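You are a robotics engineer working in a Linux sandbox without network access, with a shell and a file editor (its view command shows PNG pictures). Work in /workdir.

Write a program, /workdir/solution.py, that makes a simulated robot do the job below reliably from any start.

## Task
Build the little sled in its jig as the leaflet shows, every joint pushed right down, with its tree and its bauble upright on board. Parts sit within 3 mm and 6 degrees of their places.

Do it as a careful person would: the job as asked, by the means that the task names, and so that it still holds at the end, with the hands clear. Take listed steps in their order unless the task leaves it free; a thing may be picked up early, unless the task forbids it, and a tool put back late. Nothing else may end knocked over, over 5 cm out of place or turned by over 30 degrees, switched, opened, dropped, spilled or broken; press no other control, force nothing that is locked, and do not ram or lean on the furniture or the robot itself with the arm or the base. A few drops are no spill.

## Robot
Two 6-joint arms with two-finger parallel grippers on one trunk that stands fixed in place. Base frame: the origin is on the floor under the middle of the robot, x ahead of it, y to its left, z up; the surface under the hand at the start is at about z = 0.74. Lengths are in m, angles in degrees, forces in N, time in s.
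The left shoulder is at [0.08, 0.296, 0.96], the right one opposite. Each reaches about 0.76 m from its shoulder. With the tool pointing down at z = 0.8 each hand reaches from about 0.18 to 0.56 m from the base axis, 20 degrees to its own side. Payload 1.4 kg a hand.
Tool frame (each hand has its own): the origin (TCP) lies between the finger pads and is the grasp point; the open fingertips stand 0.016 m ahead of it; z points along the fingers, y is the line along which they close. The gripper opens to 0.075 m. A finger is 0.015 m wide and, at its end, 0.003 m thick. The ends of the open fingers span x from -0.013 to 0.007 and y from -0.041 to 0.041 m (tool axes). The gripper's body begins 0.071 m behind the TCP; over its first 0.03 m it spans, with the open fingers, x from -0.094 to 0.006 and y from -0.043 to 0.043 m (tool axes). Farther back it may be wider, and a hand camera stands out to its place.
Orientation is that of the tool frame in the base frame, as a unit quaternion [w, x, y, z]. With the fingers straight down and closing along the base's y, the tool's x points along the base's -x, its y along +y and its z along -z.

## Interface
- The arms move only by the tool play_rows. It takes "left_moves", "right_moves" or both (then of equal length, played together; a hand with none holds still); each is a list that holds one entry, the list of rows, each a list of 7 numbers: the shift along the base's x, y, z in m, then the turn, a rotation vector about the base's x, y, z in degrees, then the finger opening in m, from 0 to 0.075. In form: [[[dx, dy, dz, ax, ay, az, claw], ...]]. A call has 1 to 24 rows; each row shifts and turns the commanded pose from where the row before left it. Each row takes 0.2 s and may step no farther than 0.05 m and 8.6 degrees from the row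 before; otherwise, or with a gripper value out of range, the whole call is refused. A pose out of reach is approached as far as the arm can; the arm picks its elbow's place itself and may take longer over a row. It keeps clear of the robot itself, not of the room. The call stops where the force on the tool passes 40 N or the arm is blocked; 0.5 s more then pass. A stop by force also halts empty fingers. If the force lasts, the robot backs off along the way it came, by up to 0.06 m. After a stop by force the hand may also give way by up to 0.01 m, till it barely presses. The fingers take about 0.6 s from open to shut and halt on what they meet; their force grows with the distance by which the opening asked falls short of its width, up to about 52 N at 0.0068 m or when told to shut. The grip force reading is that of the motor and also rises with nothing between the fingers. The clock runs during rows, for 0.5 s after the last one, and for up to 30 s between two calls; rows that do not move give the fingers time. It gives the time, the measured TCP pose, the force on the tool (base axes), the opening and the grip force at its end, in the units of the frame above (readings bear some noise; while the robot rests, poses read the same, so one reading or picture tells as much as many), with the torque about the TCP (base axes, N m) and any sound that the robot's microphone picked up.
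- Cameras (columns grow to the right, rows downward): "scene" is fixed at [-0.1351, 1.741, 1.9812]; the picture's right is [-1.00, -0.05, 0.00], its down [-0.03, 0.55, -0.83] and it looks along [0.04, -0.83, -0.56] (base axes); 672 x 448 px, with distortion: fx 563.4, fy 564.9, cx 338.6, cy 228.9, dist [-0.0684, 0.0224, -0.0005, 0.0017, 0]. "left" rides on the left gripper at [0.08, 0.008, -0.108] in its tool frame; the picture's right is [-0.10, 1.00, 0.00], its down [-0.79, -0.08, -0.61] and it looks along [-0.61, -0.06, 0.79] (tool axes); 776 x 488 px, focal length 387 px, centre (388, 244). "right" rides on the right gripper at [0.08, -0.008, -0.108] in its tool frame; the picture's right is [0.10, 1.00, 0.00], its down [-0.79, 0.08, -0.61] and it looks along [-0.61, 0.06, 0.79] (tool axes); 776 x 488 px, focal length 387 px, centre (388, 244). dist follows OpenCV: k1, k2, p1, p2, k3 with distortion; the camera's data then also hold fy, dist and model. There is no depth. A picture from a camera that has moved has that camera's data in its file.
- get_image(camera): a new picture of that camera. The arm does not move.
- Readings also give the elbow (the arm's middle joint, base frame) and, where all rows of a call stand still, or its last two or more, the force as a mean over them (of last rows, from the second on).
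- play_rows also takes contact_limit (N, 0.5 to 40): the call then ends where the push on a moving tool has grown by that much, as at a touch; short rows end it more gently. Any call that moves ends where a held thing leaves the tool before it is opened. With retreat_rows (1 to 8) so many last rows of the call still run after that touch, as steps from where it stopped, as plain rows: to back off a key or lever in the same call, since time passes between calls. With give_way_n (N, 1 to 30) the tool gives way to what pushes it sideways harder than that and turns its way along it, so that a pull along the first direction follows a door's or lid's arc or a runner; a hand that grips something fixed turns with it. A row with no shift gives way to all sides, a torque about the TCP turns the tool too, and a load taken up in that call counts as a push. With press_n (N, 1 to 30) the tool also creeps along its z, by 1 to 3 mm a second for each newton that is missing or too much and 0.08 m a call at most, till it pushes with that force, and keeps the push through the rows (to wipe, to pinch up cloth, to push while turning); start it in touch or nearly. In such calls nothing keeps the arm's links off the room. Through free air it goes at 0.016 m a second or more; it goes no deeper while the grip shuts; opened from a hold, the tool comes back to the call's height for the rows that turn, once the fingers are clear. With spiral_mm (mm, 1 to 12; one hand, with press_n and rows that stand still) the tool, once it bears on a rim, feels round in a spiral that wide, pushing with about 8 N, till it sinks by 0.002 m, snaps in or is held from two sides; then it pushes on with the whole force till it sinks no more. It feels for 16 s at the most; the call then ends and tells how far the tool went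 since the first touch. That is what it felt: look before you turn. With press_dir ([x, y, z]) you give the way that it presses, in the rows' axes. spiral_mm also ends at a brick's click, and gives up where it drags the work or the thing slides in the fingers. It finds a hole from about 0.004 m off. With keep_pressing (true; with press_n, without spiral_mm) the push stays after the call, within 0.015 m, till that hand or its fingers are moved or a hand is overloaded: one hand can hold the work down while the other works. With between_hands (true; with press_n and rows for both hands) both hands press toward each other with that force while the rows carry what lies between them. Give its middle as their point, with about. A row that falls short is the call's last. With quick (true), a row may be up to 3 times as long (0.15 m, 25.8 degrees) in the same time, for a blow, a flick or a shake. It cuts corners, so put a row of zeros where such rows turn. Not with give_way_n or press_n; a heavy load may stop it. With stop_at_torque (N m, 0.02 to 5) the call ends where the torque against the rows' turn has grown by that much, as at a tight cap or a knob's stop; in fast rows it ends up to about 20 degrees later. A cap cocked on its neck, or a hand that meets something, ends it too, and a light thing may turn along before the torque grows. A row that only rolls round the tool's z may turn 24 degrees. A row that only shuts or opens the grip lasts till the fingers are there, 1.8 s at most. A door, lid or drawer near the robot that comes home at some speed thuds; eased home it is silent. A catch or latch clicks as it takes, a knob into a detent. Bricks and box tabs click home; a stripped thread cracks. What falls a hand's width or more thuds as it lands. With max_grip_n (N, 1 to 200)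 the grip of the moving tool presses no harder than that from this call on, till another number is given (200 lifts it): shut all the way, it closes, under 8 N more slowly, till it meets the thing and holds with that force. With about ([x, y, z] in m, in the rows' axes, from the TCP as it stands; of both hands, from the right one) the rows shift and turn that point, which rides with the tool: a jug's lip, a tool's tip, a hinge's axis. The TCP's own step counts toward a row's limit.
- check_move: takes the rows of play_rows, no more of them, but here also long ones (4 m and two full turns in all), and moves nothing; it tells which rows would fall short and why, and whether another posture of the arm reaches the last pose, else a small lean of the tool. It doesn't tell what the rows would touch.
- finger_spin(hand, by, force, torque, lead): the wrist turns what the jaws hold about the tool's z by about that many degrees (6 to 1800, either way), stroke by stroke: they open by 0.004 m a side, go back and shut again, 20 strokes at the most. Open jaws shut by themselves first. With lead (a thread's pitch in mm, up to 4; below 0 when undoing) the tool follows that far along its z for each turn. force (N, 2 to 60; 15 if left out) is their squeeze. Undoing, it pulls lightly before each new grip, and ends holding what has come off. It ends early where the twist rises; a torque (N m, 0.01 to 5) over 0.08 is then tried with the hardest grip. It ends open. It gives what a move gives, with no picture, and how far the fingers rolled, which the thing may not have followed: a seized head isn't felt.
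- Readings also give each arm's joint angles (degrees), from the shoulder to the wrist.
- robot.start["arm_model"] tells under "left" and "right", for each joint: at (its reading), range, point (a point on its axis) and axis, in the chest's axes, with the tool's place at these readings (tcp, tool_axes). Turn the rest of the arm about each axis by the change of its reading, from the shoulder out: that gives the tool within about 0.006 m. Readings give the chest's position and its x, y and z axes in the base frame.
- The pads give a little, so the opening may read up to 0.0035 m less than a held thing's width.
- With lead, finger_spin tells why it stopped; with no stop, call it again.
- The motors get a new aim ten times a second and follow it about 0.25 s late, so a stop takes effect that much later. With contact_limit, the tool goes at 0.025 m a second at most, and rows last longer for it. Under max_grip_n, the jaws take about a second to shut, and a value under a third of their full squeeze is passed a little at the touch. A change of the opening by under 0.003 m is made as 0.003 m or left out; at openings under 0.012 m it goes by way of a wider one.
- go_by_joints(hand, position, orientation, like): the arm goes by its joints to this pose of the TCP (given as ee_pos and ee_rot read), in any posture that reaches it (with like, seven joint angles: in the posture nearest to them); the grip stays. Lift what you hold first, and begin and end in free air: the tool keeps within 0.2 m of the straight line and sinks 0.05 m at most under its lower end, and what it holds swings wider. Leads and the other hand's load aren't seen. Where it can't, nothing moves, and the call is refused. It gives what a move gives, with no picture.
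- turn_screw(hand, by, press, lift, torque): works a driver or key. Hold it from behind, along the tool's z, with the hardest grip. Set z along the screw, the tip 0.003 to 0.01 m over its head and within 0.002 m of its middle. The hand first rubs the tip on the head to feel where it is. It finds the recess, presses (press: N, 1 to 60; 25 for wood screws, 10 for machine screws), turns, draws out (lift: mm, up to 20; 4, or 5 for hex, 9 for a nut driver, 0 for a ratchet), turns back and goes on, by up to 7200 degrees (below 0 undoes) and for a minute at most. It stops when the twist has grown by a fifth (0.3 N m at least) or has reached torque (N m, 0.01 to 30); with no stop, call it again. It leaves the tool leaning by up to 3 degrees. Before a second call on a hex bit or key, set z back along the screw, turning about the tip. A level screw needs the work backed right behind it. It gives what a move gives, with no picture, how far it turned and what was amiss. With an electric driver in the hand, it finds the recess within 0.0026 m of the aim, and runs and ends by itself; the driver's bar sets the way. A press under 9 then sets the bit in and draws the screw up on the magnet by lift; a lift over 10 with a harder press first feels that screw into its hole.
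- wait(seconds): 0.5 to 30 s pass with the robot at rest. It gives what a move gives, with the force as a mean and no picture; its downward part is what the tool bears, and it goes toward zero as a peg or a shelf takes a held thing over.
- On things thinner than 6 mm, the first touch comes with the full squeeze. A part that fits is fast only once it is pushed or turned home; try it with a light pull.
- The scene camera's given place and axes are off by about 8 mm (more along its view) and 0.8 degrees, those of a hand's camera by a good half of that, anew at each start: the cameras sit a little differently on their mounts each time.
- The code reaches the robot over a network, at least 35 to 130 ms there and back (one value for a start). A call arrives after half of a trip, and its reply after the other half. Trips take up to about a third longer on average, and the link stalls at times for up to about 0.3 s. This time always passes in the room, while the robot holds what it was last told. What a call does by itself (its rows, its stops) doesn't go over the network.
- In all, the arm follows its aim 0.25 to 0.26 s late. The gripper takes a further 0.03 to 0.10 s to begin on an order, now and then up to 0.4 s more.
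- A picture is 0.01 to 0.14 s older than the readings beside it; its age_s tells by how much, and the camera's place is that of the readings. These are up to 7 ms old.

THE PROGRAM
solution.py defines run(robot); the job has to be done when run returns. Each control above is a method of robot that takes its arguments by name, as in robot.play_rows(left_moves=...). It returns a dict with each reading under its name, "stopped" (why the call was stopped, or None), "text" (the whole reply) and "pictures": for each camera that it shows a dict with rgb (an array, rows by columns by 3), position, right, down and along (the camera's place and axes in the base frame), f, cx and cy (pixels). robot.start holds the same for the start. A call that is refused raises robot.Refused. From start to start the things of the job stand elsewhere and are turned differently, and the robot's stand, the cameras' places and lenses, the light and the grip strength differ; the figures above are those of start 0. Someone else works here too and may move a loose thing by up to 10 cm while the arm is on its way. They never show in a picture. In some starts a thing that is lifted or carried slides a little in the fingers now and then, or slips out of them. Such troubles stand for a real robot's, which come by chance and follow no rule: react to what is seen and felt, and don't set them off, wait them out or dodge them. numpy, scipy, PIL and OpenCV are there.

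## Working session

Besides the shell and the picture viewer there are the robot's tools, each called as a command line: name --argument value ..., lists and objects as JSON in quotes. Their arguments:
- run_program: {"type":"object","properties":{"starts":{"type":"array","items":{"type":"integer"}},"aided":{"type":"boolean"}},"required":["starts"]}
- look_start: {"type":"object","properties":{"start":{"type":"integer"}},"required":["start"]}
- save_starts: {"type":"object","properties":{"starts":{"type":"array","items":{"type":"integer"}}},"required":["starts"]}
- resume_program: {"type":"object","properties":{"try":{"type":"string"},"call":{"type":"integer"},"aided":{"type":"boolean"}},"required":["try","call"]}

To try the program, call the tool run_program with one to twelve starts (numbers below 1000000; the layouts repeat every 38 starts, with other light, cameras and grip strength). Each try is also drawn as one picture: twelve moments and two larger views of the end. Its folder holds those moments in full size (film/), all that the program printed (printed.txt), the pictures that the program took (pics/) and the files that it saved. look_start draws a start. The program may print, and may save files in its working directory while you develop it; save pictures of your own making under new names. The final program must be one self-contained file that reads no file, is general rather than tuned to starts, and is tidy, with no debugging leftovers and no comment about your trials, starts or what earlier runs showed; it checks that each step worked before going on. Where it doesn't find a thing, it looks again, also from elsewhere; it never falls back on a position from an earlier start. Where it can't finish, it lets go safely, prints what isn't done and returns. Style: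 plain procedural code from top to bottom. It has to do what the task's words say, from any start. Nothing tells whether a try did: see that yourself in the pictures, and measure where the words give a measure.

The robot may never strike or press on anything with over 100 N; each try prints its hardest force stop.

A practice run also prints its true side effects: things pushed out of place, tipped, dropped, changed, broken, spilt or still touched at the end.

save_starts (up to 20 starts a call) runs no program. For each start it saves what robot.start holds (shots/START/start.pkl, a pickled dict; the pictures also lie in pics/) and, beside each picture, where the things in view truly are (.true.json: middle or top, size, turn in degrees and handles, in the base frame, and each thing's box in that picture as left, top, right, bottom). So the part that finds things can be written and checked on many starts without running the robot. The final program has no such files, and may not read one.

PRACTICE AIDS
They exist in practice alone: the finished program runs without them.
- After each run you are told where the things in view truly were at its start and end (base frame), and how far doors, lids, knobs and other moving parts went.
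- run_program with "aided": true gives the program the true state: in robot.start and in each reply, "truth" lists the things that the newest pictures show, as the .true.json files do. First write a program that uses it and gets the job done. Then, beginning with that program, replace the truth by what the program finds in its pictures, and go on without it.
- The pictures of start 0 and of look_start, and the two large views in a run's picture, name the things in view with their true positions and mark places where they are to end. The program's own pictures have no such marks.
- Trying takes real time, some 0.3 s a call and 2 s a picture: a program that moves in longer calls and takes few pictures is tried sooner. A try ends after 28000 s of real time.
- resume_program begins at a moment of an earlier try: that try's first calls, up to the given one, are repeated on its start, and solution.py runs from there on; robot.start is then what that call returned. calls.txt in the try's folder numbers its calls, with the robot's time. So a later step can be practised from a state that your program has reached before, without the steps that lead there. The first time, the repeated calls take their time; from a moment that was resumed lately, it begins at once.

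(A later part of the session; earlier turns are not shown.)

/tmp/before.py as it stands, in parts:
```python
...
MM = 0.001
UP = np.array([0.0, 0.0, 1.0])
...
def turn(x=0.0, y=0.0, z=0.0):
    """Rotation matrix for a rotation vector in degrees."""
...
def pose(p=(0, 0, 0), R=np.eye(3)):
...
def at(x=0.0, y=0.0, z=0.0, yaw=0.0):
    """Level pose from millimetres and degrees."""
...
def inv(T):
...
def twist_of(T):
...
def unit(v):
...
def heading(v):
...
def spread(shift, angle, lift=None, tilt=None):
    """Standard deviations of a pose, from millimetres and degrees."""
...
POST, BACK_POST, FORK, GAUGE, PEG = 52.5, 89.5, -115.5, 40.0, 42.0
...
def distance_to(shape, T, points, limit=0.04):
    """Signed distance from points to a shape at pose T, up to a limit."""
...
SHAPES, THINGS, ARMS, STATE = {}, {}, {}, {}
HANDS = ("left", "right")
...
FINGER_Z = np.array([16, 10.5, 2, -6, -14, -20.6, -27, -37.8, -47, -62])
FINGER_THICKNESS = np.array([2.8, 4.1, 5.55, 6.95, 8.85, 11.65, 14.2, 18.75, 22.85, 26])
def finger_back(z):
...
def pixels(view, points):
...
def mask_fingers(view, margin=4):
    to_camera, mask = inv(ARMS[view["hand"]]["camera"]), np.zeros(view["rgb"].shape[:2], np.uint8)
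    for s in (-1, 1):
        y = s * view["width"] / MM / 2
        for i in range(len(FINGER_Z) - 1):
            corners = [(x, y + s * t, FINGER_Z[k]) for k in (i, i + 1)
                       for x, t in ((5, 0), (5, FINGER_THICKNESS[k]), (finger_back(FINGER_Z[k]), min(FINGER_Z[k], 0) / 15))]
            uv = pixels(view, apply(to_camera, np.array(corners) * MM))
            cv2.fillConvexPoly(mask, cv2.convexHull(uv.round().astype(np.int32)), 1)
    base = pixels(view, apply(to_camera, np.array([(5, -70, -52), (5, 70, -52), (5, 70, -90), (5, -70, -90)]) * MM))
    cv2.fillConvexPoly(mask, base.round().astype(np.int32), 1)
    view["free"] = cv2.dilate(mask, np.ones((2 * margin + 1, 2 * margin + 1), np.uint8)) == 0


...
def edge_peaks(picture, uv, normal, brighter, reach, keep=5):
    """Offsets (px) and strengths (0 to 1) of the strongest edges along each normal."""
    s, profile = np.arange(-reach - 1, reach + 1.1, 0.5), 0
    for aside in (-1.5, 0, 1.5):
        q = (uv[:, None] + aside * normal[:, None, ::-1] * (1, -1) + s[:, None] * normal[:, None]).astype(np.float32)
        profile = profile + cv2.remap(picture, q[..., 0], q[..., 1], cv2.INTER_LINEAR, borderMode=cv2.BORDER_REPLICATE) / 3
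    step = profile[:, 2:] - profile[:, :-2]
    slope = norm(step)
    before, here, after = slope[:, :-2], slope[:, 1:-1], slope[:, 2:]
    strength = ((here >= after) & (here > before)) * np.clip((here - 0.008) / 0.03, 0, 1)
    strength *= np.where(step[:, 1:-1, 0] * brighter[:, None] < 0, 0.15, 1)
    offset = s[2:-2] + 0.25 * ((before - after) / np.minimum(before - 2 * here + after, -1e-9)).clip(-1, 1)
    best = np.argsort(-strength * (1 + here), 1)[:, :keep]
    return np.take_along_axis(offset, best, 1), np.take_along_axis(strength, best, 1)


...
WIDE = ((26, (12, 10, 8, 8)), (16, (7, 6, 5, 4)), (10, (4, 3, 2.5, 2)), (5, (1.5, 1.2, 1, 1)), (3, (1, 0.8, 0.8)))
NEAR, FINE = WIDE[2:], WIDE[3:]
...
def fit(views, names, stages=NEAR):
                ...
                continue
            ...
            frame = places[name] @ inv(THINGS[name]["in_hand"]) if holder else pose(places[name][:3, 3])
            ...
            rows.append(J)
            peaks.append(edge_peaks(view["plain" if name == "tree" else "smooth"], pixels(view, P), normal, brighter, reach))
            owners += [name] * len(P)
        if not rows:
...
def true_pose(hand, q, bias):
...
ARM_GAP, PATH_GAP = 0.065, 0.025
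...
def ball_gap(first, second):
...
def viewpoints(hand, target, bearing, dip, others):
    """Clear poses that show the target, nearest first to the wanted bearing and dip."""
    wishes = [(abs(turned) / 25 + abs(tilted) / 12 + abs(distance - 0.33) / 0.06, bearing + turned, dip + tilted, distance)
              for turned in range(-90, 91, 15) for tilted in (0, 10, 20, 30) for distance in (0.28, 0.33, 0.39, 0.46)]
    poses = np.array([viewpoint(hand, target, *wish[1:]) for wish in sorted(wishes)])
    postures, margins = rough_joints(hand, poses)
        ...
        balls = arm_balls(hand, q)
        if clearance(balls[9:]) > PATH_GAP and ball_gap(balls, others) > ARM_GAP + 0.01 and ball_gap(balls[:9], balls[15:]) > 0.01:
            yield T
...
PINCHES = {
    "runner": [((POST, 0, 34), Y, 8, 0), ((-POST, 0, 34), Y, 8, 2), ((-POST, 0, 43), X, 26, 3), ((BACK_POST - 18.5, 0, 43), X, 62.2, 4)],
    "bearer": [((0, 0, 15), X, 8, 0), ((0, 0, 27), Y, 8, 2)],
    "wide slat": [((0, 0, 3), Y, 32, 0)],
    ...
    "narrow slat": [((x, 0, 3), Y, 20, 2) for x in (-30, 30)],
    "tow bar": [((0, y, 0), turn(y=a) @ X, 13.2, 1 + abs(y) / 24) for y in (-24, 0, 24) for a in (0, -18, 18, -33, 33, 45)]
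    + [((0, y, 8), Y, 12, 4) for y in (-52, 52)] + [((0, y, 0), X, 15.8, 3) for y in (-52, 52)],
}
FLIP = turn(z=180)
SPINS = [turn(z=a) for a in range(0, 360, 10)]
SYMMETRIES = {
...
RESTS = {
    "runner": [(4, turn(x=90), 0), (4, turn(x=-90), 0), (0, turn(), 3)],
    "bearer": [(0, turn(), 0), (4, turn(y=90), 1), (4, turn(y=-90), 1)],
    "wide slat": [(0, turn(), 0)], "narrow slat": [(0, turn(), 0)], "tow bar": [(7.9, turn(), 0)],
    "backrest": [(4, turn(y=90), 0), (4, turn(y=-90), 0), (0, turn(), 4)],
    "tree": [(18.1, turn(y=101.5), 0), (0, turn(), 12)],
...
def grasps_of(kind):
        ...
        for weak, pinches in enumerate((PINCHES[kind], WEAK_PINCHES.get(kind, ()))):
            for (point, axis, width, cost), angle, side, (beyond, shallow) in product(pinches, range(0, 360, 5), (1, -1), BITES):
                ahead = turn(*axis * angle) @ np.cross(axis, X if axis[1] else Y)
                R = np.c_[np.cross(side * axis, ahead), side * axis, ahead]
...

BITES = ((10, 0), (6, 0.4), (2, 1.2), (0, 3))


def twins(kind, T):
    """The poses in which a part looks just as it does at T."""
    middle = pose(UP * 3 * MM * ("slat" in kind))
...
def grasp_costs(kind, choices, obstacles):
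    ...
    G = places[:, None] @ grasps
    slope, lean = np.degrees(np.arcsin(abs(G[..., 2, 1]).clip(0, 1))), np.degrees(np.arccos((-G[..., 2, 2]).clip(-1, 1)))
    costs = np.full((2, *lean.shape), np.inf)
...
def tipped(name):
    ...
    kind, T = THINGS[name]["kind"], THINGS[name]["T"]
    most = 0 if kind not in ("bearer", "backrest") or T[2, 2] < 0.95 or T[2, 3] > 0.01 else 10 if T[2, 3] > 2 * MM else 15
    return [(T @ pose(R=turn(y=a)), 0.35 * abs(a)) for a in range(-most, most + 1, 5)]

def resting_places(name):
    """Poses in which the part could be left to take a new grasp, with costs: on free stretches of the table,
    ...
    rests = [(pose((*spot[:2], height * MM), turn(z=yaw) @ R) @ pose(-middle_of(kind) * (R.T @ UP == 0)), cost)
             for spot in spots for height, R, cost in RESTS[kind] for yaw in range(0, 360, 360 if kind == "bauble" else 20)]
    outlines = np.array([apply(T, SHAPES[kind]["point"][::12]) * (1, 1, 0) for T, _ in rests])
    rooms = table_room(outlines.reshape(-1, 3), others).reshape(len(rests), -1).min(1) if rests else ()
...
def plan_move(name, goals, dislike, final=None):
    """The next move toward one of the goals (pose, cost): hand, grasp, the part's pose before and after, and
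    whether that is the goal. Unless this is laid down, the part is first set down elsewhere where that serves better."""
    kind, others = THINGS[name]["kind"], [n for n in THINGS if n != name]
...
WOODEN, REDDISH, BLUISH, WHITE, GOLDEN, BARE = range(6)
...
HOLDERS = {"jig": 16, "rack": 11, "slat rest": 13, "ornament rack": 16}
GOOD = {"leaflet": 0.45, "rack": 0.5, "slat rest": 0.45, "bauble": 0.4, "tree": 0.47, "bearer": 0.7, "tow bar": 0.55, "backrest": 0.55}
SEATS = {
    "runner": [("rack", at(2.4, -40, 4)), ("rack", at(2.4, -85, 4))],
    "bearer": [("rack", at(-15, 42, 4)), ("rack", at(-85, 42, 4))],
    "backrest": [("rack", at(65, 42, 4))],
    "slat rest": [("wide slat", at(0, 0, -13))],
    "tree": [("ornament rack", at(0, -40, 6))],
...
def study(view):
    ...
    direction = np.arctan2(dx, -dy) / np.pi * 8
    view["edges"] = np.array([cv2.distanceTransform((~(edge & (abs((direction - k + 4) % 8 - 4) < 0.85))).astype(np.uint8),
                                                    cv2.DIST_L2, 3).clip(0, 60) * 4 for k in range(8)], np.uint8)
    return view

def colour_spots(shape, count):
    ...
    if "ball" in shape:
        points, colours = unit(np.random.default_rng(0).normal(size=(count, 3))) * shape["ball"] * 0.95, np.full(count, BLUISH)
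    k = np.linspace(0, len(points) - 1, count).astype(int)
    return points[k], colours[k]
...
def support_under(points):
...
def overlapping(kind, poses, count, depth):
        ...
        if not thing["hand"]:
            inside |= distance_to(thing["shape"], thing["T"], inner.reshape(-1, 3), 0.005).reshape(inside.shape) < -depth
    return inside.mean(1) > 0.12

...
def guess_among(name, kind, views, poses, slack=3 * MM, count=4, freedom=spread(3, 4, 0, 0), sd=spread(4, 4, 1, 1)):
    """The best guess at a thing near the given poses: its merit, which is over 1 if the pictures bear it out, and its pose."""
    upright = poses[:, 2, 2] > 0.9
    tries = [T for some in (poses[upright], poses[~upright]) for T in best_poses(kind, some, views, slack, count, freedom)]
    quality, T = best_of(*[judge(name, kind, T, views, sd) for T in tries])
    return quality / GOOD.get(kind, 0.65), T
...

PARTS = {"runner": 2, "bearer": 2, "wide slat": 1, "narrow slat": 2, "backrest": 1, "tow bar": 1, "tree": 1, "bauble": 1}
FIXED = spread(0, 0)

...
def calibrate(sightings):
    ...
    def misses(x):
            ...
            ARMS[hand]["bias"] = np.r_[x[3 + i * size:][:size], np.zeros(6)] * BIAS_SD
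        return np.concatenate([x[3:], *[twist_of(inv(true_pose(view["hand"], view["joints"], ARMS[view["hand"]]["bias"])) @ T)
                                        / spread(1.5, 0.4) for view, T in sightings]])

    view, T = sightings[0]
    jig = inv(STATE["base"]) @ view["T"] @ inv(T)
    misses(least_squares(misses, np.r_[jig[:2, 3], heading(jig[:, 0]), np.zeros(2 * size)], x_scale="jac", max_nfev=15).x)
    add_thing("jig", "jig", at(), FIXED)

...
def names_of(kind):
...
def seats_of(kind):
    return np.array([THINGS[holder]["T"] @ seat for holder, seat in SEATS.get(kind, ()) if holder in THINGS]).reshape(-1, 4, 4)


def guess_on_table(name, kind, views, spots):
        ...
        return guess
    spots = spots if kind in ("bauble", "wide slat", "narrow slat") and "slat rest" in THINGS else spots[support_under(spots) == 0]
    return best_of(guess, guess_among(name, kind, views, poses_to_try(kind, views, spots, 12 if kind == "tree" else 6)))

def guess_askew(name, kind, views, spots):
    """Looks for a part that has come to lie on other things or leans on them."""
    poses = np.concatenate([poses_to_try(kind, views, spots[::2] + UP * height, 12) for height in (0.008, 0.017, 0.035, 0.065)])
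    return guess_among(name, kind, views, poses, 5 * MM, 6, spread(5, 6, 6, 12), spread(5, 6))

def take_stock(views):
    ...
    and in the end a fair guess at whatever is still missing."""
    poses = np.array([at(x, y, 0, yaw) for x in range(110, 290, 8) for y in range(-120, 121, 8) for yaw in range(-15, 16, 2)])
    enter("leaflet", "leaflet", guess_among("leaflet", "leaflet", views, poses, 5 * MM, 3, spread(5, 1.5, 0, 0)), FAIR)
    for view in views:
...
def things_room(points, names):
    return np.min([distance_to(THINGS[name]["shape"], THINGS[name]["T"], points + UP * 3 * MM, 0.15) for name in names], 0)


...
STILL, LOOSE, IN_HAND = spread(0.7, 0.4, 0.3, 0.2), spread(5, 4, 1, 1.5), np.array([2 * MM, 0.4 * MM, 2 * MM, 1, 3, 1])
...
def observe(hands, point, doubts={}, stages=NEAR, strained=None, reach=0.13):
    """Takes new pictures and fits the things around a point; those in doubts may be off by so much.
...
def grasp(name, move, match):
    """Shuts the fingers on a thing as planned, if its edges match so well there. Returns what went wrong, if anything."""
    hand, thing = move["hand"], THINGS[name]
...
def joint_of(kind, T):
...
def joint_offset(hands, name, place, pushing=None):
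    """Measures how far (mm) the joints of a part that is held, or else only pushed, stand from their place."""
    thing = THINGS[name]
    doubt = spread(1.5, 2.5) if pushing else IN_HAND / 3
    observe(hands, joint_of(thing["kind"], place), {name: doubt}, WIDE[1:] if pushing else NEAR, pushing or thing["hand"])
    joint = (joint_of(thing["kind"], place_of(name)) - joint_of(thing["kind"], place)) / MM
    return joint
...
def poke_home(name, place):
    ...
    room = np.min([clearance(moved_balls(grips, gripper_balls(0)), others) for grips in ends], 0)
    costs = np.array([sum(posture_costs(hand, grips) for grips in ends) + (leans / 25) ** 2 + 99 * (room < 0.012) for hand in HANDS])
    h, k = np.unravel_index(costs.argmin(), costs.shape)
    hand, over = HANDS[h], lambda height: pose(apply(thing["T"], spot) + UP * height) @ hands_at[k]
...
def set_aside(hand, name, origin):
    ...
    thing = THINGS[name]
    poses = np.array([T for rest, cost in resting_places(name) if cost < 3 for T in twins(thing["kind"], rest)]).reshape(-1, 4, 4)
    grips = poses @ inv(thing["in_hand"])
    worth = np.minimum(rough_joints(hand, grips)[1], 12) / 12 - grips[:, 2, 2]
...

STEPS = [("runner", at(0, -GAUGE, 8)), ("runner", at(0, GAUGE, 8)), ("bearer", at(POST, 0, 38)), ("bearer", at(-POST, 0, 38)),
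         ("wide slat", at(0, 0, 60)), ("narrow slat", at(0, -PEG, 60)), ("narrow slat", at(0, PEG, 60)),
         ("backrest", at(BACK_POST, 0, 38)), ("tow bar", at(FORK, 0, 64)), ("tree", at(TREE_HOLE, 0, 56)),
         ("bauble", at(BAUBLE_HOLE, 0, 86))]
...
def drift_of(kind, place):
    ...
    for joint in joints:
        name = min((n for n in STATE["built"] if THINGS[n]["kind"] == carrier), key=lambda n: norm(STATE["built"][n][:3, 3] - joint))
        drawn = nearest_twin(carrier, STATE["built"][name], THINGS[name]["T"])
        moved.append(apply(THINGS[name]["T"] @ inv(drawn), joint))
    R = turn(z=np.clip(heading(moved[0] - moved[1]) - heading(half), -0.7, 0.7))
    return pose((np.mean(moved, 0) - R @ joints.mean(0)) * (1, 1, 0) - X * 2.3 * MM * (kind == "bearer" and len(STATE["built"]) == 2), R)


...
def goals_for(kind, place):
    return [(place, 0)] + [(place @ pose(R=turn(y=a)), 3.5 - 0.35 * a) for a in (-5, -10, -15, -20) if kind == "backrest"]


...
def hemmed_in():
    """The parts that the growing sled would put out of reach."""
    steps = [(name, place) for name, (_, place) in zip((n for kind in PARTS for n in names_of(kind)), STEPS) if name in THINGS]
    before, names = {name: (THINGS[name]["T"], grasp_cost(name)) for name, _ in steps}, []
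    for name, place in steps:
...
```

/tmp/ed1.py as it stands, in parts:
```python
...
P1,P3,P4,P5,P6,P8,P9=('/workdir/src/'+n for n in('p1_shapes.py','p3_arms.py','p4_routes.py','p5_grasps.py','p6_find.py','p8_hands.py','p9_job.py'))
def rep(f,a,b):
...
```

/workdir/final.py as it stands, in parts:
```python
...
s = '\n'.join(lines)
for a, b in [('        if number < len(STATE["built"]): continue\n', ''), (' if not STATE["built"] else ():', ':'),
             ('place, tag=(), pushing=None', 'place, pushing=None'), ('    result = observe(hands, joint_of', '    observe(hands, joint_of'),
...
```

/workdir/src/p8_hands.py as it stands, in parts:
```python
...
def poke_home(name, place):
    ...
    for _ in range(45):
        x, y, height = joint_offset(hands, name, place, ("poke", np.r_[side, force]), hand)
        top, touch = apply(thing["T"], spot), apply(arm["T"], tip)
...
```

```bash
cd /workdir; cat > /tmp/e.py <<'EOF'
exec(open('/tmp/ed1.py').read())
P2,P7='/workdir/src/p2_vision.py','/workdir/src/p7_survey.py'
rep(P2,'''            corners = [(x, y + s * t, FINGER_Z[k]) for k in (i, i + 1)
                       for x, t in ((5, 0), (5, FINGER_THICKNESS[k]), (finger_back(FINGER_Z[k]), min(FINGER_Z[k], 0) / 15))]
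''','''            corners = [(x, y + s * t, z) for z, thickness in zip(FINGER_Z[i:i + 2], FINGER_THICKNESS[i:i + 2])
                       for x, t in ((5, 0), (5, thickness), (finger_back(z), min(z, 0) / 15))]
''')
rep(P2,'''        profile = profile + cv2.remap(picture, q[..., 0], q[..., 1], cv2.INTER_LINEAR, borderMode=cv2.BORDER_REPLICATE) / 3
''','''        colours = cv2.remap(picture, q[..., 0], q[..., 1], cv2.INTER_LINEAR, borderMode=cv2.BORDER_REPLICATE)
        profile = profile + colours / 3
''')
rep(P2,'''            peaks.append(edge_peaks(view["plain" if name == "tree" else "smooth"], pixels(view, P), normal, brighter, reach))
''','''            picture = view["plain" if name == "tree" else "smooth"]
            peaks.append(edge_peaks(picture, pixels(view, P), normal, brighter, reach))
''')
rep(P4,'''    wishes = [(abs(turned) / 25 + abs(tilted) / 12 + abs(distance - 0.33) / 0.06, bearing + turned, dip + tilted, distance)
              for turned in range(-90, 91, 15) for tilted in (0, 10, 20, 30) for distance in (0.28, 0.33, 0.39, 0.46)]
''','''    wishes = [(abs(turned) / 25 + abs(tilted) / 12 + abs(away - 0.33) / 0.06, bearing + turned, dip + tilted, away)
              for turned in range(-90, 91, 15) for tilted in (0, 10, 20, 30) for away in (0.28, 0.33, 0.39, 0.46)]
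''')
rep(P4,''' > ARM_GAP + 0.01 and ball_gap(balls[:9], balls[15:]) > 0.01:''',''' > ARM_GAP + 0.01 \\
                and ball_gap(balls[:9], balls[15:]) > 0.01:''')
rep(P5,'''((-POST, 0, 43), X, 26, 3), ((BACK''','''((-POST, 0, 43), X, 26, 3),
               ((BACK''')
rep(P5,'''1 + abs(y) / 24) for y in (-24, 0, 24) for a in''','''1 + abs(y) / 24)
                for y in (-24, 0, 24) for a in''')
rep(P5,'''            for (point, axis, width, cost), angle, side, (beyond, shallow) in product(pinches, range(0, 360, 5), (1, -1), BITES):
''','''            choices = product(pinches, range(0, 360, 5), (1, -1), BITES)
            for (point, axis, width, cost), angle, side, (beyond, shallow) in choices:
''')
rep(P5,'''

BITES = ((10, 0), (6, 0.4), (2, 1.2), (0, 3))

''','''
''')
rep(P5,'''FLIP = turn(z=180)
''','''# How far (mm) the fingertips may reach beyond a pinch, and at what cost.
BITES = ((10, 0), (6, 0.4), (2, 1.2), (0, 3))
FLIP = turn(z=180)
''')
rep(P5,'''    slope, lean = np.degrees(np.arcsin(abs(G[..., 2, 1]).clip(0, 1))), np.degrees(''','''    slope = np.degrees(np.arcsin(abs(G[..., 2, 1]).clip(0, 1)))
    lean = np.degrees(''')
rep(P5,'''    most = 0 if kind not in ("bearer", "backrest") or T[2, 2] < 0.95 or T[2, 3] > 0.01 else 10 if T[2, 3] > 2 * MM else 15
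''','''    standing = kind in ("bearer", "backrest") and T[2, 2] >= 0.95 and T[2, 3] <= 0.01
    most = 0 if not standing else 10 if T[2, 3] > 2 * MM else 15
''')
rep(P5,'''in RESTS[kind] for yaw in range(0, 360, 360 if''','''in RESTS[kind]
             for yaw in range(0, 360, 360 if''')
rep(P5,'''    """The next move toward one of the goals (pose, cost): hand, grasp, the part's pose before and after, and
    whether that is the goal. Unless this is laid down, the part is first set down elsewhere where that serves better."""''',
'''    """The next move toward one of the goals (pose, cost): hand, grasp, the part's pose before and after, and
    whether that is the goal. Unless final says which, the part is first set down elsewhere if that serves better."""''')
rep(P6,'''"bearer": 0.7, "tow bar": 0.55, "backrest": 0.55}''','''"bearer": 0.7,
        "tow bar": 0.55, "backrest": 0.55}''')
rep(P6,'''    view["edges"] = np.array([cv2.distanceTransform((~(edge & (abs((direction - k + 4) % 8 - 4) < 0.85))).astype(np.uint8),
                                                    cv2.DIST_L2, 3).clip(0, 60) * 4 for k in range(8)], np.uint8)
''','''    masks = [(~(edge & (abs((direction - k + 4) % 8 - 4) < 0.85))).astype(np.uint8) for k in range(8)]
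    view["edges"] = np.array([cv2.distanceTransform(mask, cv2.DIST_L2, 3).clip(0, 60) * 4 for mask in masks], np.uint8)
''')
rep(P6,'''        points, colours = unit(np.random.default_rng(0).normal(size=(count, 3))) * shape["ball"] * 0.95, np.full(count, BLUISH)
''','''        points = unit(np.random.default_rng(0).normal(size=(count, 3))) * shape["ball"] * 0.95
        colours = np.full(count, BLUISH)
''')
rep(P6,'''            inside |= distance_to(thing["shape"], thing["T"], inner.reshape(-1, 3), 0.005).reshape(inside.shape) < -depth
''','''            distance = distance_to(thing["shape"], thing["T"], inner.reshape(-1, 3), 0.005)
            inside |= distance.reshape(inside.shape) < -depth
''')
rep(P6,'''its merit, which is over 1 if the pictures bear it out, and its pose."""''','''its merit (over 1 if the pictures bear it out) and its pose."""''')
rep(P6,'''(poses[upright], poses[~upright]) for T in best_poses''','''(poses[upright], poses[~upright])
             for T in best_poses''')
rep(P7,'''"backrest": 1, "tow bar": 1, "tree": 1, "bauble": 1}''','''"backrest": 1, "tow bar": 1,
         "tree": 1, "bauble": 1}''')
rep(P7,'''        return np.concatenate([x[3:], *[twist_of(inv(true_pose(view["hand"], view["joints"], ARMS[view["hand"]]["bias"])) @ T)
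                                        / spread(1.5, 0.4) for view, T in sightings]])
''','''        errors = [twist_of(inv(true_pose(view["hand"], view["joints"], ARMS[view["hand"]]["bias"])) @ T)
                  / spread(1.5, 0.4) for view, T in sightings]
        return np.concatenate([x[3:], *errors])
''')
rep(P7,'''    misses(least_squares(misses, np.r_[jig[:2, 3], heading(jig[:, 0]), np.zeros(2 * size)], x_scale="jac", max_nfev=15).x)
''','''    guess = np.r_[jig[:2, 3], heading(jig[:, 0]), np.zeros(2 * size)]
    misses(least_squares(misses, guess, x_scale="jac", max_nfev=15).x)
''')
rep(P7,'''    return np.array([THINGS[holder]["T"] @ seat for holder, seat in SEATS.get(kind, ()) if holder in THINGS]).reshape(-1, 4, 4)
''','''    seats = [THINGS[holder]["T"] @ seat for holder, seat in SEATS.get(kind, ()) if holder in THINGS]
    return np.array(seats).reshape(-1, 4, 4)
''')
rep(P7,'''    spots = spots if kind in ("bauble", "wide slat", "narrow slat") and "slat rest" in THINGS else spots[support_under(spots) == 0]
''','''    if kind not in ("bauble", "wide slat", "narrow slat") or "slat rest" not in THINGS:
        spots = spots[support_under(spots) == 0]
''')
rep(P7,'''UP * height, 12) for height in''','''UP * height, 12)
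                            for height in''')
rep(P7,'''    poses = np.array([at(x, y, 0, yaw) for x in range(110, 290, 8) for y in range(-120, 121, 8) for yaw in range(-15, 16, 2)])
''','''    behind_jig = product(range(110, 290, 8), range(-120, 121, 8), range(-15, 16, 2))
    poses = np.array([at(x, y, 0, yaw) for x, y, yaw in behind_jig])
''')
rep(P7,'''    return np.min([distance_to(THINGS[name]["shape"], THINGS[name]["T"], points + UP * 3 * MM, 0.15) for name in names], 0)
''','''    points = points + UP * 3 * MM
    return np.min([distance_to(THINGS[name]["shape"], THINGS[name]["T"], points, 0.15) for name in names], 0)
''')
rep(P8,'''as planned, if its edges match so well there. Returns what went wrong, if anything."""''','''as planned, if its edges match so well there. Returns what went wrong, or None."""''')
rep(P8,'''    doubt = spread(1.5, 2.5) if pushing else IN_HAND / 3
    result = observe(hands, joint_of(thing["kind"], place), {name: doubt}, WIDE[1:] if pushing else NEAR, pushing or thing["hand"])
''','''    doubt, stages = (spread(1.5, 2.5), WIDE[1:]) if pushing else (IN_HAND / 3, NEAR)
    result = observe(hands, joint_of(thing["kind"], place), {name: doubt}, stages, pushing or thing["hand"])
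''')
rep(P8,'''+ 99 * (room < 0.012) for hand in HANDS])''','''+ 99 * (room < 0.012)
                      for hand in HANDS])''')
rep(P8,'''    poses = np.array([T for rest, cost in resting_places(name) if cost < 3 for T in twins(thing["kind"], rest)]).reshape(-1, 4, 4)
''','''    poses = [T for rest, cost in resting_places(name) if cost < 3 for T in twins(thing["kind"], rest)]
    poses = np.array(poses).reshape(-1, 4, 4)
''')
rep(P8,'''        x, y, height = joint_offset(hands, name, place, ("poke"''','''        _, y, height = joint_offset(hands, name, place, ("poke"''')
rep(P9,'''STEPS = [("runner", at(0, -GAUGE, 8)), ("runner", at(0, GAUGE, 8)), ("bearer", at(POST, 0, 38)), ("bearer", at(-POST, 0, 38)),
''','''STEPS = [("runner", at(0, -GAUGE, 8)), ("runner", at(0, GAUGE, 8)),
         ("bearer", at(POST, 0, 38)), ("bearer", at(-POST, 0, 38)),
''')
rep(P9,'''== carrier), key=lambda n''','''== carrier),
                   key=lambda n''')
rep(P9,'''    return pose((np.mean(moved, 0) - R @ joints.mean(0)) * (1, 1, 0) - X * 2.3 * MM * (kind == "bearer" and len(STATE["built"]) == 2), R)
''','''    first_bearer = kind == "bearer" and len(STATE["built"]) == 2
    return pose((np.mean(moved, 0) - R @ joints.mean(0)) * (1, 1, 0) - X * 2.3 * MM * first_bearer, R)
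''')
rep(P9,'''    return [(place, 0)] + [(place @ pose(R=turn(y=a)), 3.5 - 0.35 * a) for a in (-5, -10, -15, -20) if kind == "backrest"]
''','''    """The poses, with their costs, in which a part may be brought to its place: the backrest also aslant."""
    slants = (-5, -10, -15, -20) if kind == "backrest" else ()
    return [(place, 0)] + [(place @ pose(R=turn(y=a)), 3.5 - 0.35 * a) for a in slants]
''')
rep(P9,'''    steps = [(name, place) for name, (_, place) in zip((n for kind in PARTS for n in names_of(kind)), STEPS) if name in THINGS]
''','''    in_order = [name for kind in PARTS for name in names_of(kind)]
    steps = [(name, place) for name, (_, place) in zip(in_order, STEPS) if name in THINGS]
''')
rep('/workdir/final.py','''for a, b in [(''','''for a, b in [('        share = observe(hands, point, {name: IN_HAND / (2 + i)})[name]', '        observe(hands, point, {name: IN_HAND / (2 + i)})'),
             (''')
EOF
python3 /tmp/e.py && python3 final.py; diff <(cat /tmp/before.py) solution.py | grep -c '^[<>]'; grep -n -B3 -A6 "^def twins" solution.py | head -20; grep -n -A8 '"not in":' solution.py; grep -nE "^\s*#|  # " solution.py | cut -c1-150 | wc -l
```

```text
2343 lines; undefined: [] unused: ['run']
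118
1060-    return SHAPES[kind]["grasps"]
1061-
1062-
1063:def twins(kind, T):
1064-    """The poses in which a part looks just as it does at T."""
1065-    middle = pose(UP * 3 * MM * ("slat" in kind))
1066-    if SYMMETRIES[kind] is SPINS and abs(T[2, 2]) < 0.97:
1067-        T = T @ pose(R=turn(z=heading(T[2, :2])))
1068-    return np.array([T @ middle @ pose(R=R) @ inv(middle) for R in SYMMETRIES[kind]])
1069-
2204:        if trouble == "not in":
2205-            trouble = put(name, move, goal_now)
2206-        if not trouble and (aside or move["final"]):
2207-            STATE["built"].update({} if aside else {name: place})
2208-            return True
2209-        if trouble and ARMS[hand]["holds"] and holding(hand):
2210-            shun(kind, move, dislike)
2211-            set_aside(hand, name, move["from"])
2212-        if ARMS[hand]["holds"] and holding(hand):
33
```

run_program --starts '[1000,1001,1002,1003,1004,1005]'

```text
start 1000: the program ran to its end; ended at 1107 s after 1021 calls; force stops 0; side effects: none; picture: runs/070_start1000/film.png
truly, at the start (base frame, m): sled runner middle [0.487, 0.234, 0.778], turned -100.0 degrees; sled runner middle [0.48, 0.19, 0.778], turned -100.0 degrees; cross bearer middle [0.39, 0.419, 0.756], turned 179.0 degrees; cross bearer middle [0.497, 0.316, 0.76], turned -100.0 degrees; backrest middle [0.575, 0.302, 0.784], turned -100.0 degrees; narrow slat middle [0.383, -0.096, 0.756], turned -73.0 degrees; narrow slat middle [0.418, -0.211, 0.756], turned -73.0 degrees; wide slat middle [0.4, -0.154, 0.756], turned -73.0 degrees; tow bar middle [0.674, 0.069, 0.748], turned 68.0 degrees; small bauble middle [0.648, -0.066, 0.772], turned -44.0 degrees; mini yarn tree middle [0.656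, -0.212, 0.777], turned 154.0 degrees; green mailer left front ear middle [0.355, -0.463, 0.741], turned to -0.0 degrees (shut 90.0, open 0.0); green mailer left wall top middle [0.425, -0.41, 0.741], turned to -0.0 degrees (shut 90.0, open 0.0); green mailer left outer wall middle [0.425, -0.445, 0.741], turned to -0.0 degrees (shut 90.0, open 0.0); green mailer left inner wall middle [0.425, -0.376, 0.741], turned to -0.0 degrees (shut 90.0, open 0.0); green mailer front wall middle [0.353, -0.58, 0.741], turned to -0.0 degrees (shut 90.0, open 0.0)
truly, at the end (base frame, m): sled runner middle [0.507, 0.12, 0.782], turned -90.0 degrees; sled runner middle [0.507, 0.041, 0.782], turned -90.0 degrees; cross bearer middle [0.468, 0.081, 0.794], turned 90.0 degrees; cross bearer middle [0.573, 0.08, 0.794], turned -90.0 degrees; backrest middle [0.608, 0.08, 0.819], turned -90.0 degrees; narrow slat middle [0.52, 0.038, 0.804], turned -90.0 degrees; narrow slat middle [0.52, 0.122, 0.804], turned -90.0 degrees; wide slat middle [0.52, 0.08, 0.803], turned -90.0 degrees; tow bar middle [0.405, 0.081, 0.804], turned 90.0 degrees; small bauble middle [0.54, 0.08, 0.835], turned -45.0 degrees; mini yarn tree middle [0.492, 0.081, 0.834], turned 178.0 degrees; green mailer left front ear middle [0.355, -0.463, 0.741], turned to -0.0 degrees (shut 90.0, open 0.0); green mailer left wall top middle [0.425, -0.41, 0.741], turned to -0.0 degrees (shut 90.0, open 0.0); green mailer left outer wall middle [0.425, -0.445, 0.741], turned to -0.0 degrees (shut 90.0, open 0.0); green mailer left inner wall middle [0.425, -0.376, 0.741], turned to -0.0 degrees (shut 90.0, open 0.0); clear dome middle [0.437, 0.58, 0.777], turned -90.0 degrees
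truly, parts that move: green mailer left front ear turns from 90 (shut) to 0 (open) degrees: -0 at the start, -0 to -0 on the way, -0 at the end; green mailer left wall top turns from 90 (shut) to 0 (open) degrees: -0 at the start, -0 to -0 on the way, -0 at the end; green mailer left outer wall turns from 90 (shut) to 0 (open) degrees: -0 at the start, -0 to -0 on the way, -0 at the end; green mailer left inner wall turns from 90 (shut) to 0 (open) degrees: -0 at the start, -0 to -0 on the way, -0 at the end; green mailer front wall turns from 90 (shut) to 0 (open) degrees: -0 at the start, -0 to -0 on the way, -0 at the end; green mailer left back ear turns from 90 (shut) to 0 (open) degrees: 0 at the start, 0 to 0 on the way, 0 at the end; green mailer left lid wing turns from 90 (shut) to 0 (open) degrees: 0 at the start, 0 to 0 on the way, 0 at the end; green mailer tuck flap turns from 90 (shut) to 0 (open) degrees: -0 at the start, -0 to -0 on the way, -0 at the end
The sled is built.

start 1001: the program ran to its end; ended at 1046 s after 887 calls; force stops 0; side effects: none; picture: runs/070_start1001/film.png
truly, at the start (base frame, m): sled runner middle [0.399, 0.272, 0.778], turned -91.0 degrees; sled runner middle [0.398, 0.227, 0.778], turned -91.0 degrees; cross bearer middle [0.458, 0.447, 0.756], turned 3.0 degrees; cross bearer middle [0.396, 0.354, 0.76], turned -91.0 degrees; backrest middle [0.476, 0.352, 0.784], turned -91.0 degrees; narrow slat middle [0.316, -0.009, 0.756], turned -96.0 degrees; narrow slat middle [0.303, -0.128, 0.756], turned -96.0 degrees; wide slat middle [0.309, -0.068, 0.756], turned -96.0 degrees; tow bar middle [0.563, -0.131, 0.748], turned 77.0 degrees; small bauble middle [0.602, -0.009, 0.758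], turned -1.0 degrees; mini yarn tree middle [0.492, -0.185, 0.777], turned -161.0 degrees; slat rest middle [0.309, -0.068, 0.746], turned -96.0 degrees; ornament rack middle [0.452, -0.04, 0.748], turned -78.0 degrees; clear dome middle [0.337, 0.63, 0.777], turned -90.0 degrees; green mailer left inner wall middle [0.325, -0.326, 0.741], turned to -0.0 degrees (shut 90.0, open 0.0); green mailer left wall top middle [0.325, -0.36, 0.741], turned to -0.0 degrees (shut 90.0, open 0.0)
truly, at the end (base frame, m): sled runner middle [0.407, 0.17, 0.782], turned -90.0 degrees; sled runner middle [0.407, 0.09, 0.782], turned -90.0 degrees; cross bearer middle [0.367, 0.13, 0.794], turned -90.0 degrees; cross bearer middle [0.473, 0.13, 0.794], turned 90.0 degrees; backrest middle [0.509, 0.13, 0.818], turned -90.0 degrees; narrow slat middle [0.42, 0.088, 0.804], turned -90.0 degrees; narrow slat middle [0.42, 0.172, 0.804], turned -90.0 degrees; wide slat middle [0.42, 0.13, 0.803], turned -90.0 degrees; tow bar middle [0.304, 0.13, 0.804], turned 90.0 degrees; small bauble middle [0.439, 0.13, 0.835], turned -77.0 degrees; mini yarn tree middle [0.392, 0.13, 0.834], turned 84.0 degrees; green mailer left outer wall middle [0.325, -0.395, 0.741], turned to -0.0 degrees (shut 90.0, open 0.0); green mailer left front ear middle [0.255, -0.413, 0.741], turned to -0.0 degrees (shut 90.0, open 0.0); green mailer left wall top middle [0.325, -0.36, 0.741], turned to -0.0 degrees (shut 90.0, open 0.0); green mailer left back ear middle [0.395, -0.413, 0.741], turned to 0.0 degrees (shut 90.0, open 0.0); green mailer left inner wall middle [0.325, -0.326, 0.741], turned to -0.0 degrees (shut 90.0, open 0.0)
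truly, parts that move: green mailer left inner wall turns from 90 (shut) to 0 (open) degrees: -0 at the start, -0 to -0 on the way, -0 at the end; green mailer left wall top turns from 90 (shut) to 0 (open) degrees: -0 at the start, -0 to -0 on the way, -0 at the end; green mailer left outer wall turns from 90 (shut) to 0 (open) degrees: -0 at the start, -0 to -0 on the way, -0 at the end; green mailer left front ear turns from 90 (shut) to 0 (open) degrees: -0 at the start, -0 to -0 on the way, -0 at the end; green mailer left back ear turns from 90 (shut) to 0 (open) degrees: 0 at the start, 0 to 0 on the way, 0 at the end; green mailer left lid wing turns from 90 (shut) to 0 (open) degrees: 0 at the start, 0 to 0 on the way, 0 at the end
The sled is built.

start 1002: the program ran to its end; ended at 1562 s after 1397 calls; force stops 0; side effects: none; picture: runs/070_start1002/film.png
truly, at the start (base frame, m): sled runner middle [0.555, 0.232, 0.778], turned -87.0 degrees; sled runner middle [0.557, 0.187, 0.778], turned -87.0 degrees; cross bearer middle [0.365, 0.303, 0.756], turned 104.0 degrees; cross bearer middle [0.39, 0.111, 0.756], turned -158.0 degrees; backrest middle [0.626, 0.318, 0.784], turned -87.0 degrees; narrow slat middle [0.425, -0.08, 0.756], turned -86.0 degrees; narrow slat middle [0.434, -0.2, 0.756], turned -86.0 degrees; wide slat middle [0.429, -0.14, 0.756], turned -86.0 degrees; tow bar middle [0.691, -0.187, 0.748], turned 94.0 degrees; small bauble middle [0.623, 0.002, 0.786], turned 16.0 degrees; mini yarn tree middle [0.517, -0.267, 0.777], turned -15.0 degrees; slat rest middle [0.429, -0.14, 0.746], turned -86.0 degrees; clear dome middle [0.487, 0.58, 0.777], turned -90.0 degrees; ornament rack middle [0.617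, -0.076, 0.748], turned -101.0 degrees; green mailer left inner wall middle [0.475, -0.376, 0.741], turned to -0.0 degrees (shut 90.0, open 0.0); green mailer left wall top middle [0.475, -0.41, 0.741], turned to -0.0 degrees (shut 90.0, open 0.0)
truly, at the end (base frame, m): sled runner middle [0.556, 0.12, 0.782], turned -90.0 degrees; sled runner middle [0.556, 0.041, 0.782], turned -90.0 degrees; cross bearer middle [0.516, 0.081, 0.794], turned 90.0 degrees; cross bearer middle [0.621, 0.081, 0.794], turned -90.0 degrees; backrest middle [0.702, 0.096, 0.767], turned -101.0 degrees; narrow slat middle [0.569, 0.039, 0.805], turned -90.0 degrees; narrow slat middle [0.569, 0.123, 0.805], turned -90.0 degrees; wide slat middle [0.569, 0.081, 0.803], turned -90.0 degrees; tow bar middle [0.453, 0.081, 0.804], turned 90.0 degrees; small bauble middle [0.634, 0.001, 0.785], turned 11.0 degrees; mini yarn tree middle [0.541, 0.081, 0.834], turned 45.0 degrees; green mailer left front ear middle [0.405, -0.463, 0.741], turned to -0.0 degrees (shut 90.0, open 0.0); green mailer left wall top middle [0.475, -0.41, 0.741], turned to -0.0 degrees (shut 90.0, open 0.0); green mailer left outer wall middle [0.475, -0.445, 0.741], turned to -0.0 degrees (shut 90.0, open 0.0); green mailer left inner wall middle [0.475, -0.376, 0.741], turned to -0.0 degrees (shut 90.0, open 0.0); green mailer front wall middle [0.403, -0.58, 0.741], turned to -0.0 degrees (shut 90.0, open 0.0)
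truly, parts that move: green mailer left inner wall turns from 90 (shut) to 0 (open) degrees: -0 at the start, -0 to -0 on the way, -0 at the end; green mailer left wall top turns from 90 (shut) to 0 (open) degrees: -0 at the start, -0 to -0 on the way, -0 at the end; green mailer left front ear turns from 90 (shut) to 0 (open) degrees: -0 at the start, -0 to -0 on the way, -0 at the end; green mailer left outer wall turns from 90 (shut) to 0 (open) degrees: -0 at the start, -0 to -0 on the way, -0 at the end; green mailer front wall turns from 90 (shut) to 0 (open) degrees: -0 at the start, -0 to -0 on the way, -0 at the end; green mailer left back ear turns from 90 (shut) to 0 (open) degrees: 0 at the start, 0 to 0 on the way, 0 at the end; green mailer left lid wing turns from 90 (shut) to 0 (open) degrees: 0 at the start, 0 to 0 on the way, 0 at the end
Not done: bauble not fitted

start 1003: the program ran to its end; ended at 944 s after 871 calls; force stops 0; side effects: none; picture: runs/070_start1003/film.png
truly, at the start (base frame, m): sled runner middle [0.453, 0.227, 0.778], turned -89.0 degrees; sled runner middle [0.453, 0.182, 0.778], turned -89.0 degrees; cross bearer middle [0.274, 0.319, 0.756], turned -101.0 degrees; cross bearer middle [0.619, 0.334, 0.756], turned -64.0 degrees; backrest middle [0.527, 0.309, 0.784], turned -89.0 degrees; narrow slat middle [0.362, -0.076, 0.756], turned -82.0 degrees; narrow slat middle [0.379, -0.195, 0.756], turned -82.0 degrees; wide slat middle [0.371, -0.135, 0.756], turned -82.0 degrees; tow bar middle [0.628, -0.251, 0.748], turned 50.0 degrees; small bauble middle [0.612, -0.097, 0.772], turned -132.0 degrees; mini yarn tree middle [0.411, -0.273, 0.777], turned 3.0 degrees; slotted rack middle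 [0.463, 0.267, 0.745], turned -89.0 degrees; slat rest middle [0.371, -0.135, 0.746], turned -82.0 degrees; ornament rack middle [0.522, -0.12, 0.748], turned -90.0 degrees; green mailer left inner wall middle [0.375, -0.376, 0.741], turned to -0.0 degrees (shut 90.0, open 0.0); green mailer left wall top middle [0.375, -0.41, 0.741], turned to -0.0 degrees (shut 90.0, open 0.0)
truly, at the end (base frame, m): sled runner middle [0.457, 0.12, 0.782], turned -90.0 degrees; sled runner middle [0.457, 0.04, 0.782], turned -90.0 degrees; cross bearer middle [0.417, 0.08, 0.794], turned 90.0 degrees; cross bearer middle [0.522, 0.08, 0.794], turned -90.0 degrees; backrest middle [0.559, 0.08, 0.818], turned -90.0 degrees; narrow slat middle [0.47, 0.038, 0.804], turned -90.0 degrees; narrow slat middle [0.47, 0.122, 0.804], turned -90.0 degrees; wide slat middle [0.47, 0.08, 0.803], turned -90.0 degrees; tow bar middle [0.354, 0.08, 0.804], turned 90.0 degrees; small bauble middle [0.49, 0.08, 0.835], turned -132.0 degrees; mini yarn tree middle [0.442, 0.08, 0.834], turned -10.0 degrees; green mailer left front ear middle [0.305, -0.463, 0.741], turned to -0.0 degrees (shut 90.0, open 0.0); green mailer left wall top middle [0.375, -0.41, 0.741], turned to -0.0 degrees (shut 90.0, open 0.0); green mailer left outer wall middle [0.375, -0.445, 0.741], turned to -0.0 degrees (shut 90.0, open 0.0); green mailer left inner wall middle [0.375, -0.376, 0.741], turned to -0.0 degrees (shut 90.0, open 0.0); clear dome middle [0.387, 0.58, 0.777], turned -90.0 degrees
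truly, parts that move: green mailer left inner wall turns from 90 (shut) to 0 (open) degrees: -0 at the start, -0 to -0 on the way, -0 at the end; green mailer left wall top turns from 90 (shut) to 0 (open) degrees: -0 at the start, -0 to -0 on the way, -0 at the end; green mailer left front ear turns from 90 (shut) to 0 (open) degrees: -0 at the start, -0 to -0 on the way, -0 at the end; green mailer left outer wall turns from 90 (shut) to 0 (open) degrees: -0 at the start, -0 to -0 on the way, -0 at the end; green mailer left back ear turns from 90 (shut) to 0 (open) degrees: 0 at the start, 0 to 0 on the way, 0 at the end; green mailer left lid wing turns from 90 (shut) to 0 (open) degrees: 0 at the start, 0 to 0 on the way, 0 at the end
The sled is built.

start 1004: the program ran to its end; ended at 845 s after 793 calls; force stops 0; side effects: none; picture: runs/070_start1004/film.png
truly, at the start (base frame, m): sled runner middle [0.448, 0.308, 0.778], turned -88.0 degrees; sled runner middle [0.449, 0.263, 0.778], turned -88.0 degrees; cross bearer middle [0.302, 0.091, 0.756], turned 134.0 degrees; cross bearer middle [0.528, 0.212, 0.756], turned 8.0 degrees; backrest middle [0.519, 0.393, 0.784], turned -88.0 degrees; narrow slat middle [0.348, -0.059, 0.756], turned -69.0 degrees; narrow slat middle [0.39, -0.171, 0.756], turned -69.0 degrees; wide slat middle [0.369, -0.115, 0.756], turned -69.0 degrees; tow bar middle [0.623, 0.016, 0.748], turned 88.0 degrees; small bauble middle [0.589, -0.096, 0.772], turned 43.0 degrees; mini yarn tree middle [0.525, -0.174, 0.777], turned -89.0 degrees; green mailer left front ear middle [0.305, -0.413, 0.741], turned to -0.0 degrees (shut 90.0, open 0.0); clear dome middle [0.387, 0.63, 0.777], turned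 -90.0 degrees; green mailer left outer wall middle [0.375, -0.395, 0.741], turned to -0.0 degrees (shut 90.0, open 0.0); green mailer left wall top middle [0.375, -0.36, 0.741], turned to -0.0 degrees (shut 90.0, open 0.0); green mailer front wall middle [0.303, -0.53, 0.741], turned to -0.0 degrees (shut 90.0, open 0.0)
truly, at the end (base frame, m): sled runner middle [0.457, 0.17, 0.782], turned -90.0 degrees; sled runner middle [0.457, 0.09, 0.782], turned -90.0 degrees; cross bearer middle [0.417, 0.13, 0.794], turned 90.0 degrees; cross bearer middle [0.522, 0.13, 0.794], turned 90.0 degrees; backrest middle [0.559, 0.13, 0.818], turned -90.0 degrees; narrow slat middle [0.47, 0.088, 0.804], turned -90.0 degrees; narrow slat middle [0.47, 0.172, 0.804], turned -90.0 degrees; wide slat middle [0.47, 0.13, 0.803], turned -90.0 degrees; tow bar middle [0.354, 0.13, 0.804], turned 90.0 degrees; small bauble middle [0.49, 0.13, 0.835], turned 42.0 degrees; mini yarn tree middle [0.442, 0.129, 0.834], turned -110.0 degrees; green mailer left front ear middle [0.305, -0.413, 0.741], turned to -0.0 degrees (shut 90.0, open 0.0); green mailer left outer wall middle [0.375, -0.395, 0.741], turned to -0.0 degrees (shut 90.0, open 0.0); green mailer left wall top middle [0.375, -0.36, 0.741], turned to -0.0 degrees (shut 90.0, open 0.0); green mailer front wall middle [0.303, -0.53, 0.741], turned to -0.0 degrees (shut 90.0, open 0.0); green mailer left inner wall middle [0.375, -0.326, 0.741], turned to -0.0 degrees (shut 90.0, open 0.0)
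truly, parts that move: green mailer left front ear turns from 90 (shut) to 0 (open) degrees: -0 at the start, -0 to -0 on the way, -0 at the end; green mailer left outer wall turns from 90 (shut) to 0 (open) degrees: -0 at the start, -0 to -0 on the way, -0 at the end; green mailer left wall top turns from 90 (shut) to 0 (open) degrees: -0 at the start, -0 to -0 on the way, -0 at the end; green mailer front wall turns from 90 (shut) to 0 (open) degrees: -0 at the start, -0 to -0 on the way, -0 at the end; green mailer left inner wall turns from 90 (shut) to 0 (open) degrees: -0 at the start, -0 to -0 on the way, -0 at the end; green mailer left back ear turns from 90 (shut) to 0 (open) degrees: 0 at the start, 0 to 0 on the way, 0 at the end; green mailer left lid wing turns from 90 (shut) to 0 (open) degrees: 0 at the start, 0 to 0 on the way, 0 at the end
The sled is built.

start 1005: the program ran to its end; ended at 887 s after 785 calls; force stops 0; side effects: none; picture: runs/070_start1005/film.png
truly, at the start (base frame, m): sled runner middle [0.479, 0.243, 0.778], turned -81.0 degrees; sled runner middle [0.486, 0.198, 0.778], turned -81.0 degrees; cross bearer middle [0.299, 0.188, 0.756], turned 98.0 degrees; cross bearer middle [0.462, 0.323, 0.76], turned -81.0 degrees; backrest middle [0.541, 0.335, 0.784], turned -81.0 degrees; narrow slat middle [0.369, -0.058, 0.756], turned -100.0 degrees; narrow slat middle [0.348, -0.176, 0.756], turned -100.0 degrees; wide slat middle [0.359, -0.117, 0.756], turned -100.0 degrees; tow bar middle [0.599, 0.021, 0.748], turned -102.0 degrees; small bauble middle [0.588, -0.091, 0.772], turned 126.0 degrees; mini yarn tree middle [0.487, -0.274, 0.777], turned 76.0 degrees; clear dome middle [0.387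, 0.58, 0.777], turned -90.0 degrees; slat rest middle [0.359, -0.117, 0.746], turned -100.0 degrees; ornament rack middle [0.522, -0.12, 0.748], turned -90.0 degrees; name board middle [0.537, 0.54, 0.763], turned -90.0 degrees; big bauble cap middle [0.527, 0.625, 0.756], turned -90.0 degrees
truly, at the end (base frame, m): sled runner middle [0.456, 0.12, 0.782], turned -90.0 degrees; sled runner middle [0.456, 0.04, 0.782], turned -90.0 degrees; cross bearer middle [0.521, 0.08, 0.794], turned 90.0 degrees; cross bearer middle [0.417, 0.08, 0.794], turned -90.0 degrees; backrest middle [0.559, 0.079, 0.819], turned -90.0 degrees; narrow slat middle [0.469, 0.037, 0.803], turned -90.0 degrees; narrow slat middle [0.469, 0.121, 0.803], turned -90.0 degrees; wide slat middle [0.469, 0.079, 0.803], turned -90.0 degrees; tow bar middle [0.354, 0.08, 0.804], turned -90.0 degrees; small bauble middle [0.489, 0.079, 0.835], turned 135.0 degrees; mini yarn tree middle [0.441, 0.08, 0.834], turned 141.0 degrees; green mailer left front ear middle [0.305, -0.463, 0.741], turned to -0.0 degrees (shut 90.0, open 0.0); green mailer left wall top middle [0.375, -0.41, 0.741], turned to -0.0 degrees (shut 90.0, open 0.0); green mailer left outer wall middle [0.375, -0.445, 0.741], turned to -0.0 degrees (shut 90.0, open 0.0); green mailer left inner wall middle [0.375, -0.376, 0.741], turned to -0.0 degrees (shut 90.0, open 0.0); clear dome middle [0.387, 0.58, 0.777], turned -90.0 degrees
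truly, parts that move: green mailer left front ear turns from 90 (shut) to 0 (open) degrees: -0 at the start, -0 to -0 on the way, -0 at the end; green mailer left wall top turns from 90 (shut) to 0 (open) degrees: -0 at the start, -0 to -0 on the way, -0 at the end; green mailer left outer wall turns from 90 (shut) to 0 (open) degrees: -0 at the start, -0 to -0 on the way, -0 at the end; green mailer left inner wall turns from 90 (shut) to 0 (open) degrees: -0 at the start, -0 to -0 on the way, -0 at the end; green mailer left back ear turns from 90 (shut) to 0 (open) degrees: 0 at the start, 0 to 0 on the way, 0 at the end; green mailer left lid wing turns from 90 (shut) to 0 (open) degrees: 0 at the start, 0 to 0 on the way, 0 at the end
The sled is built.
```

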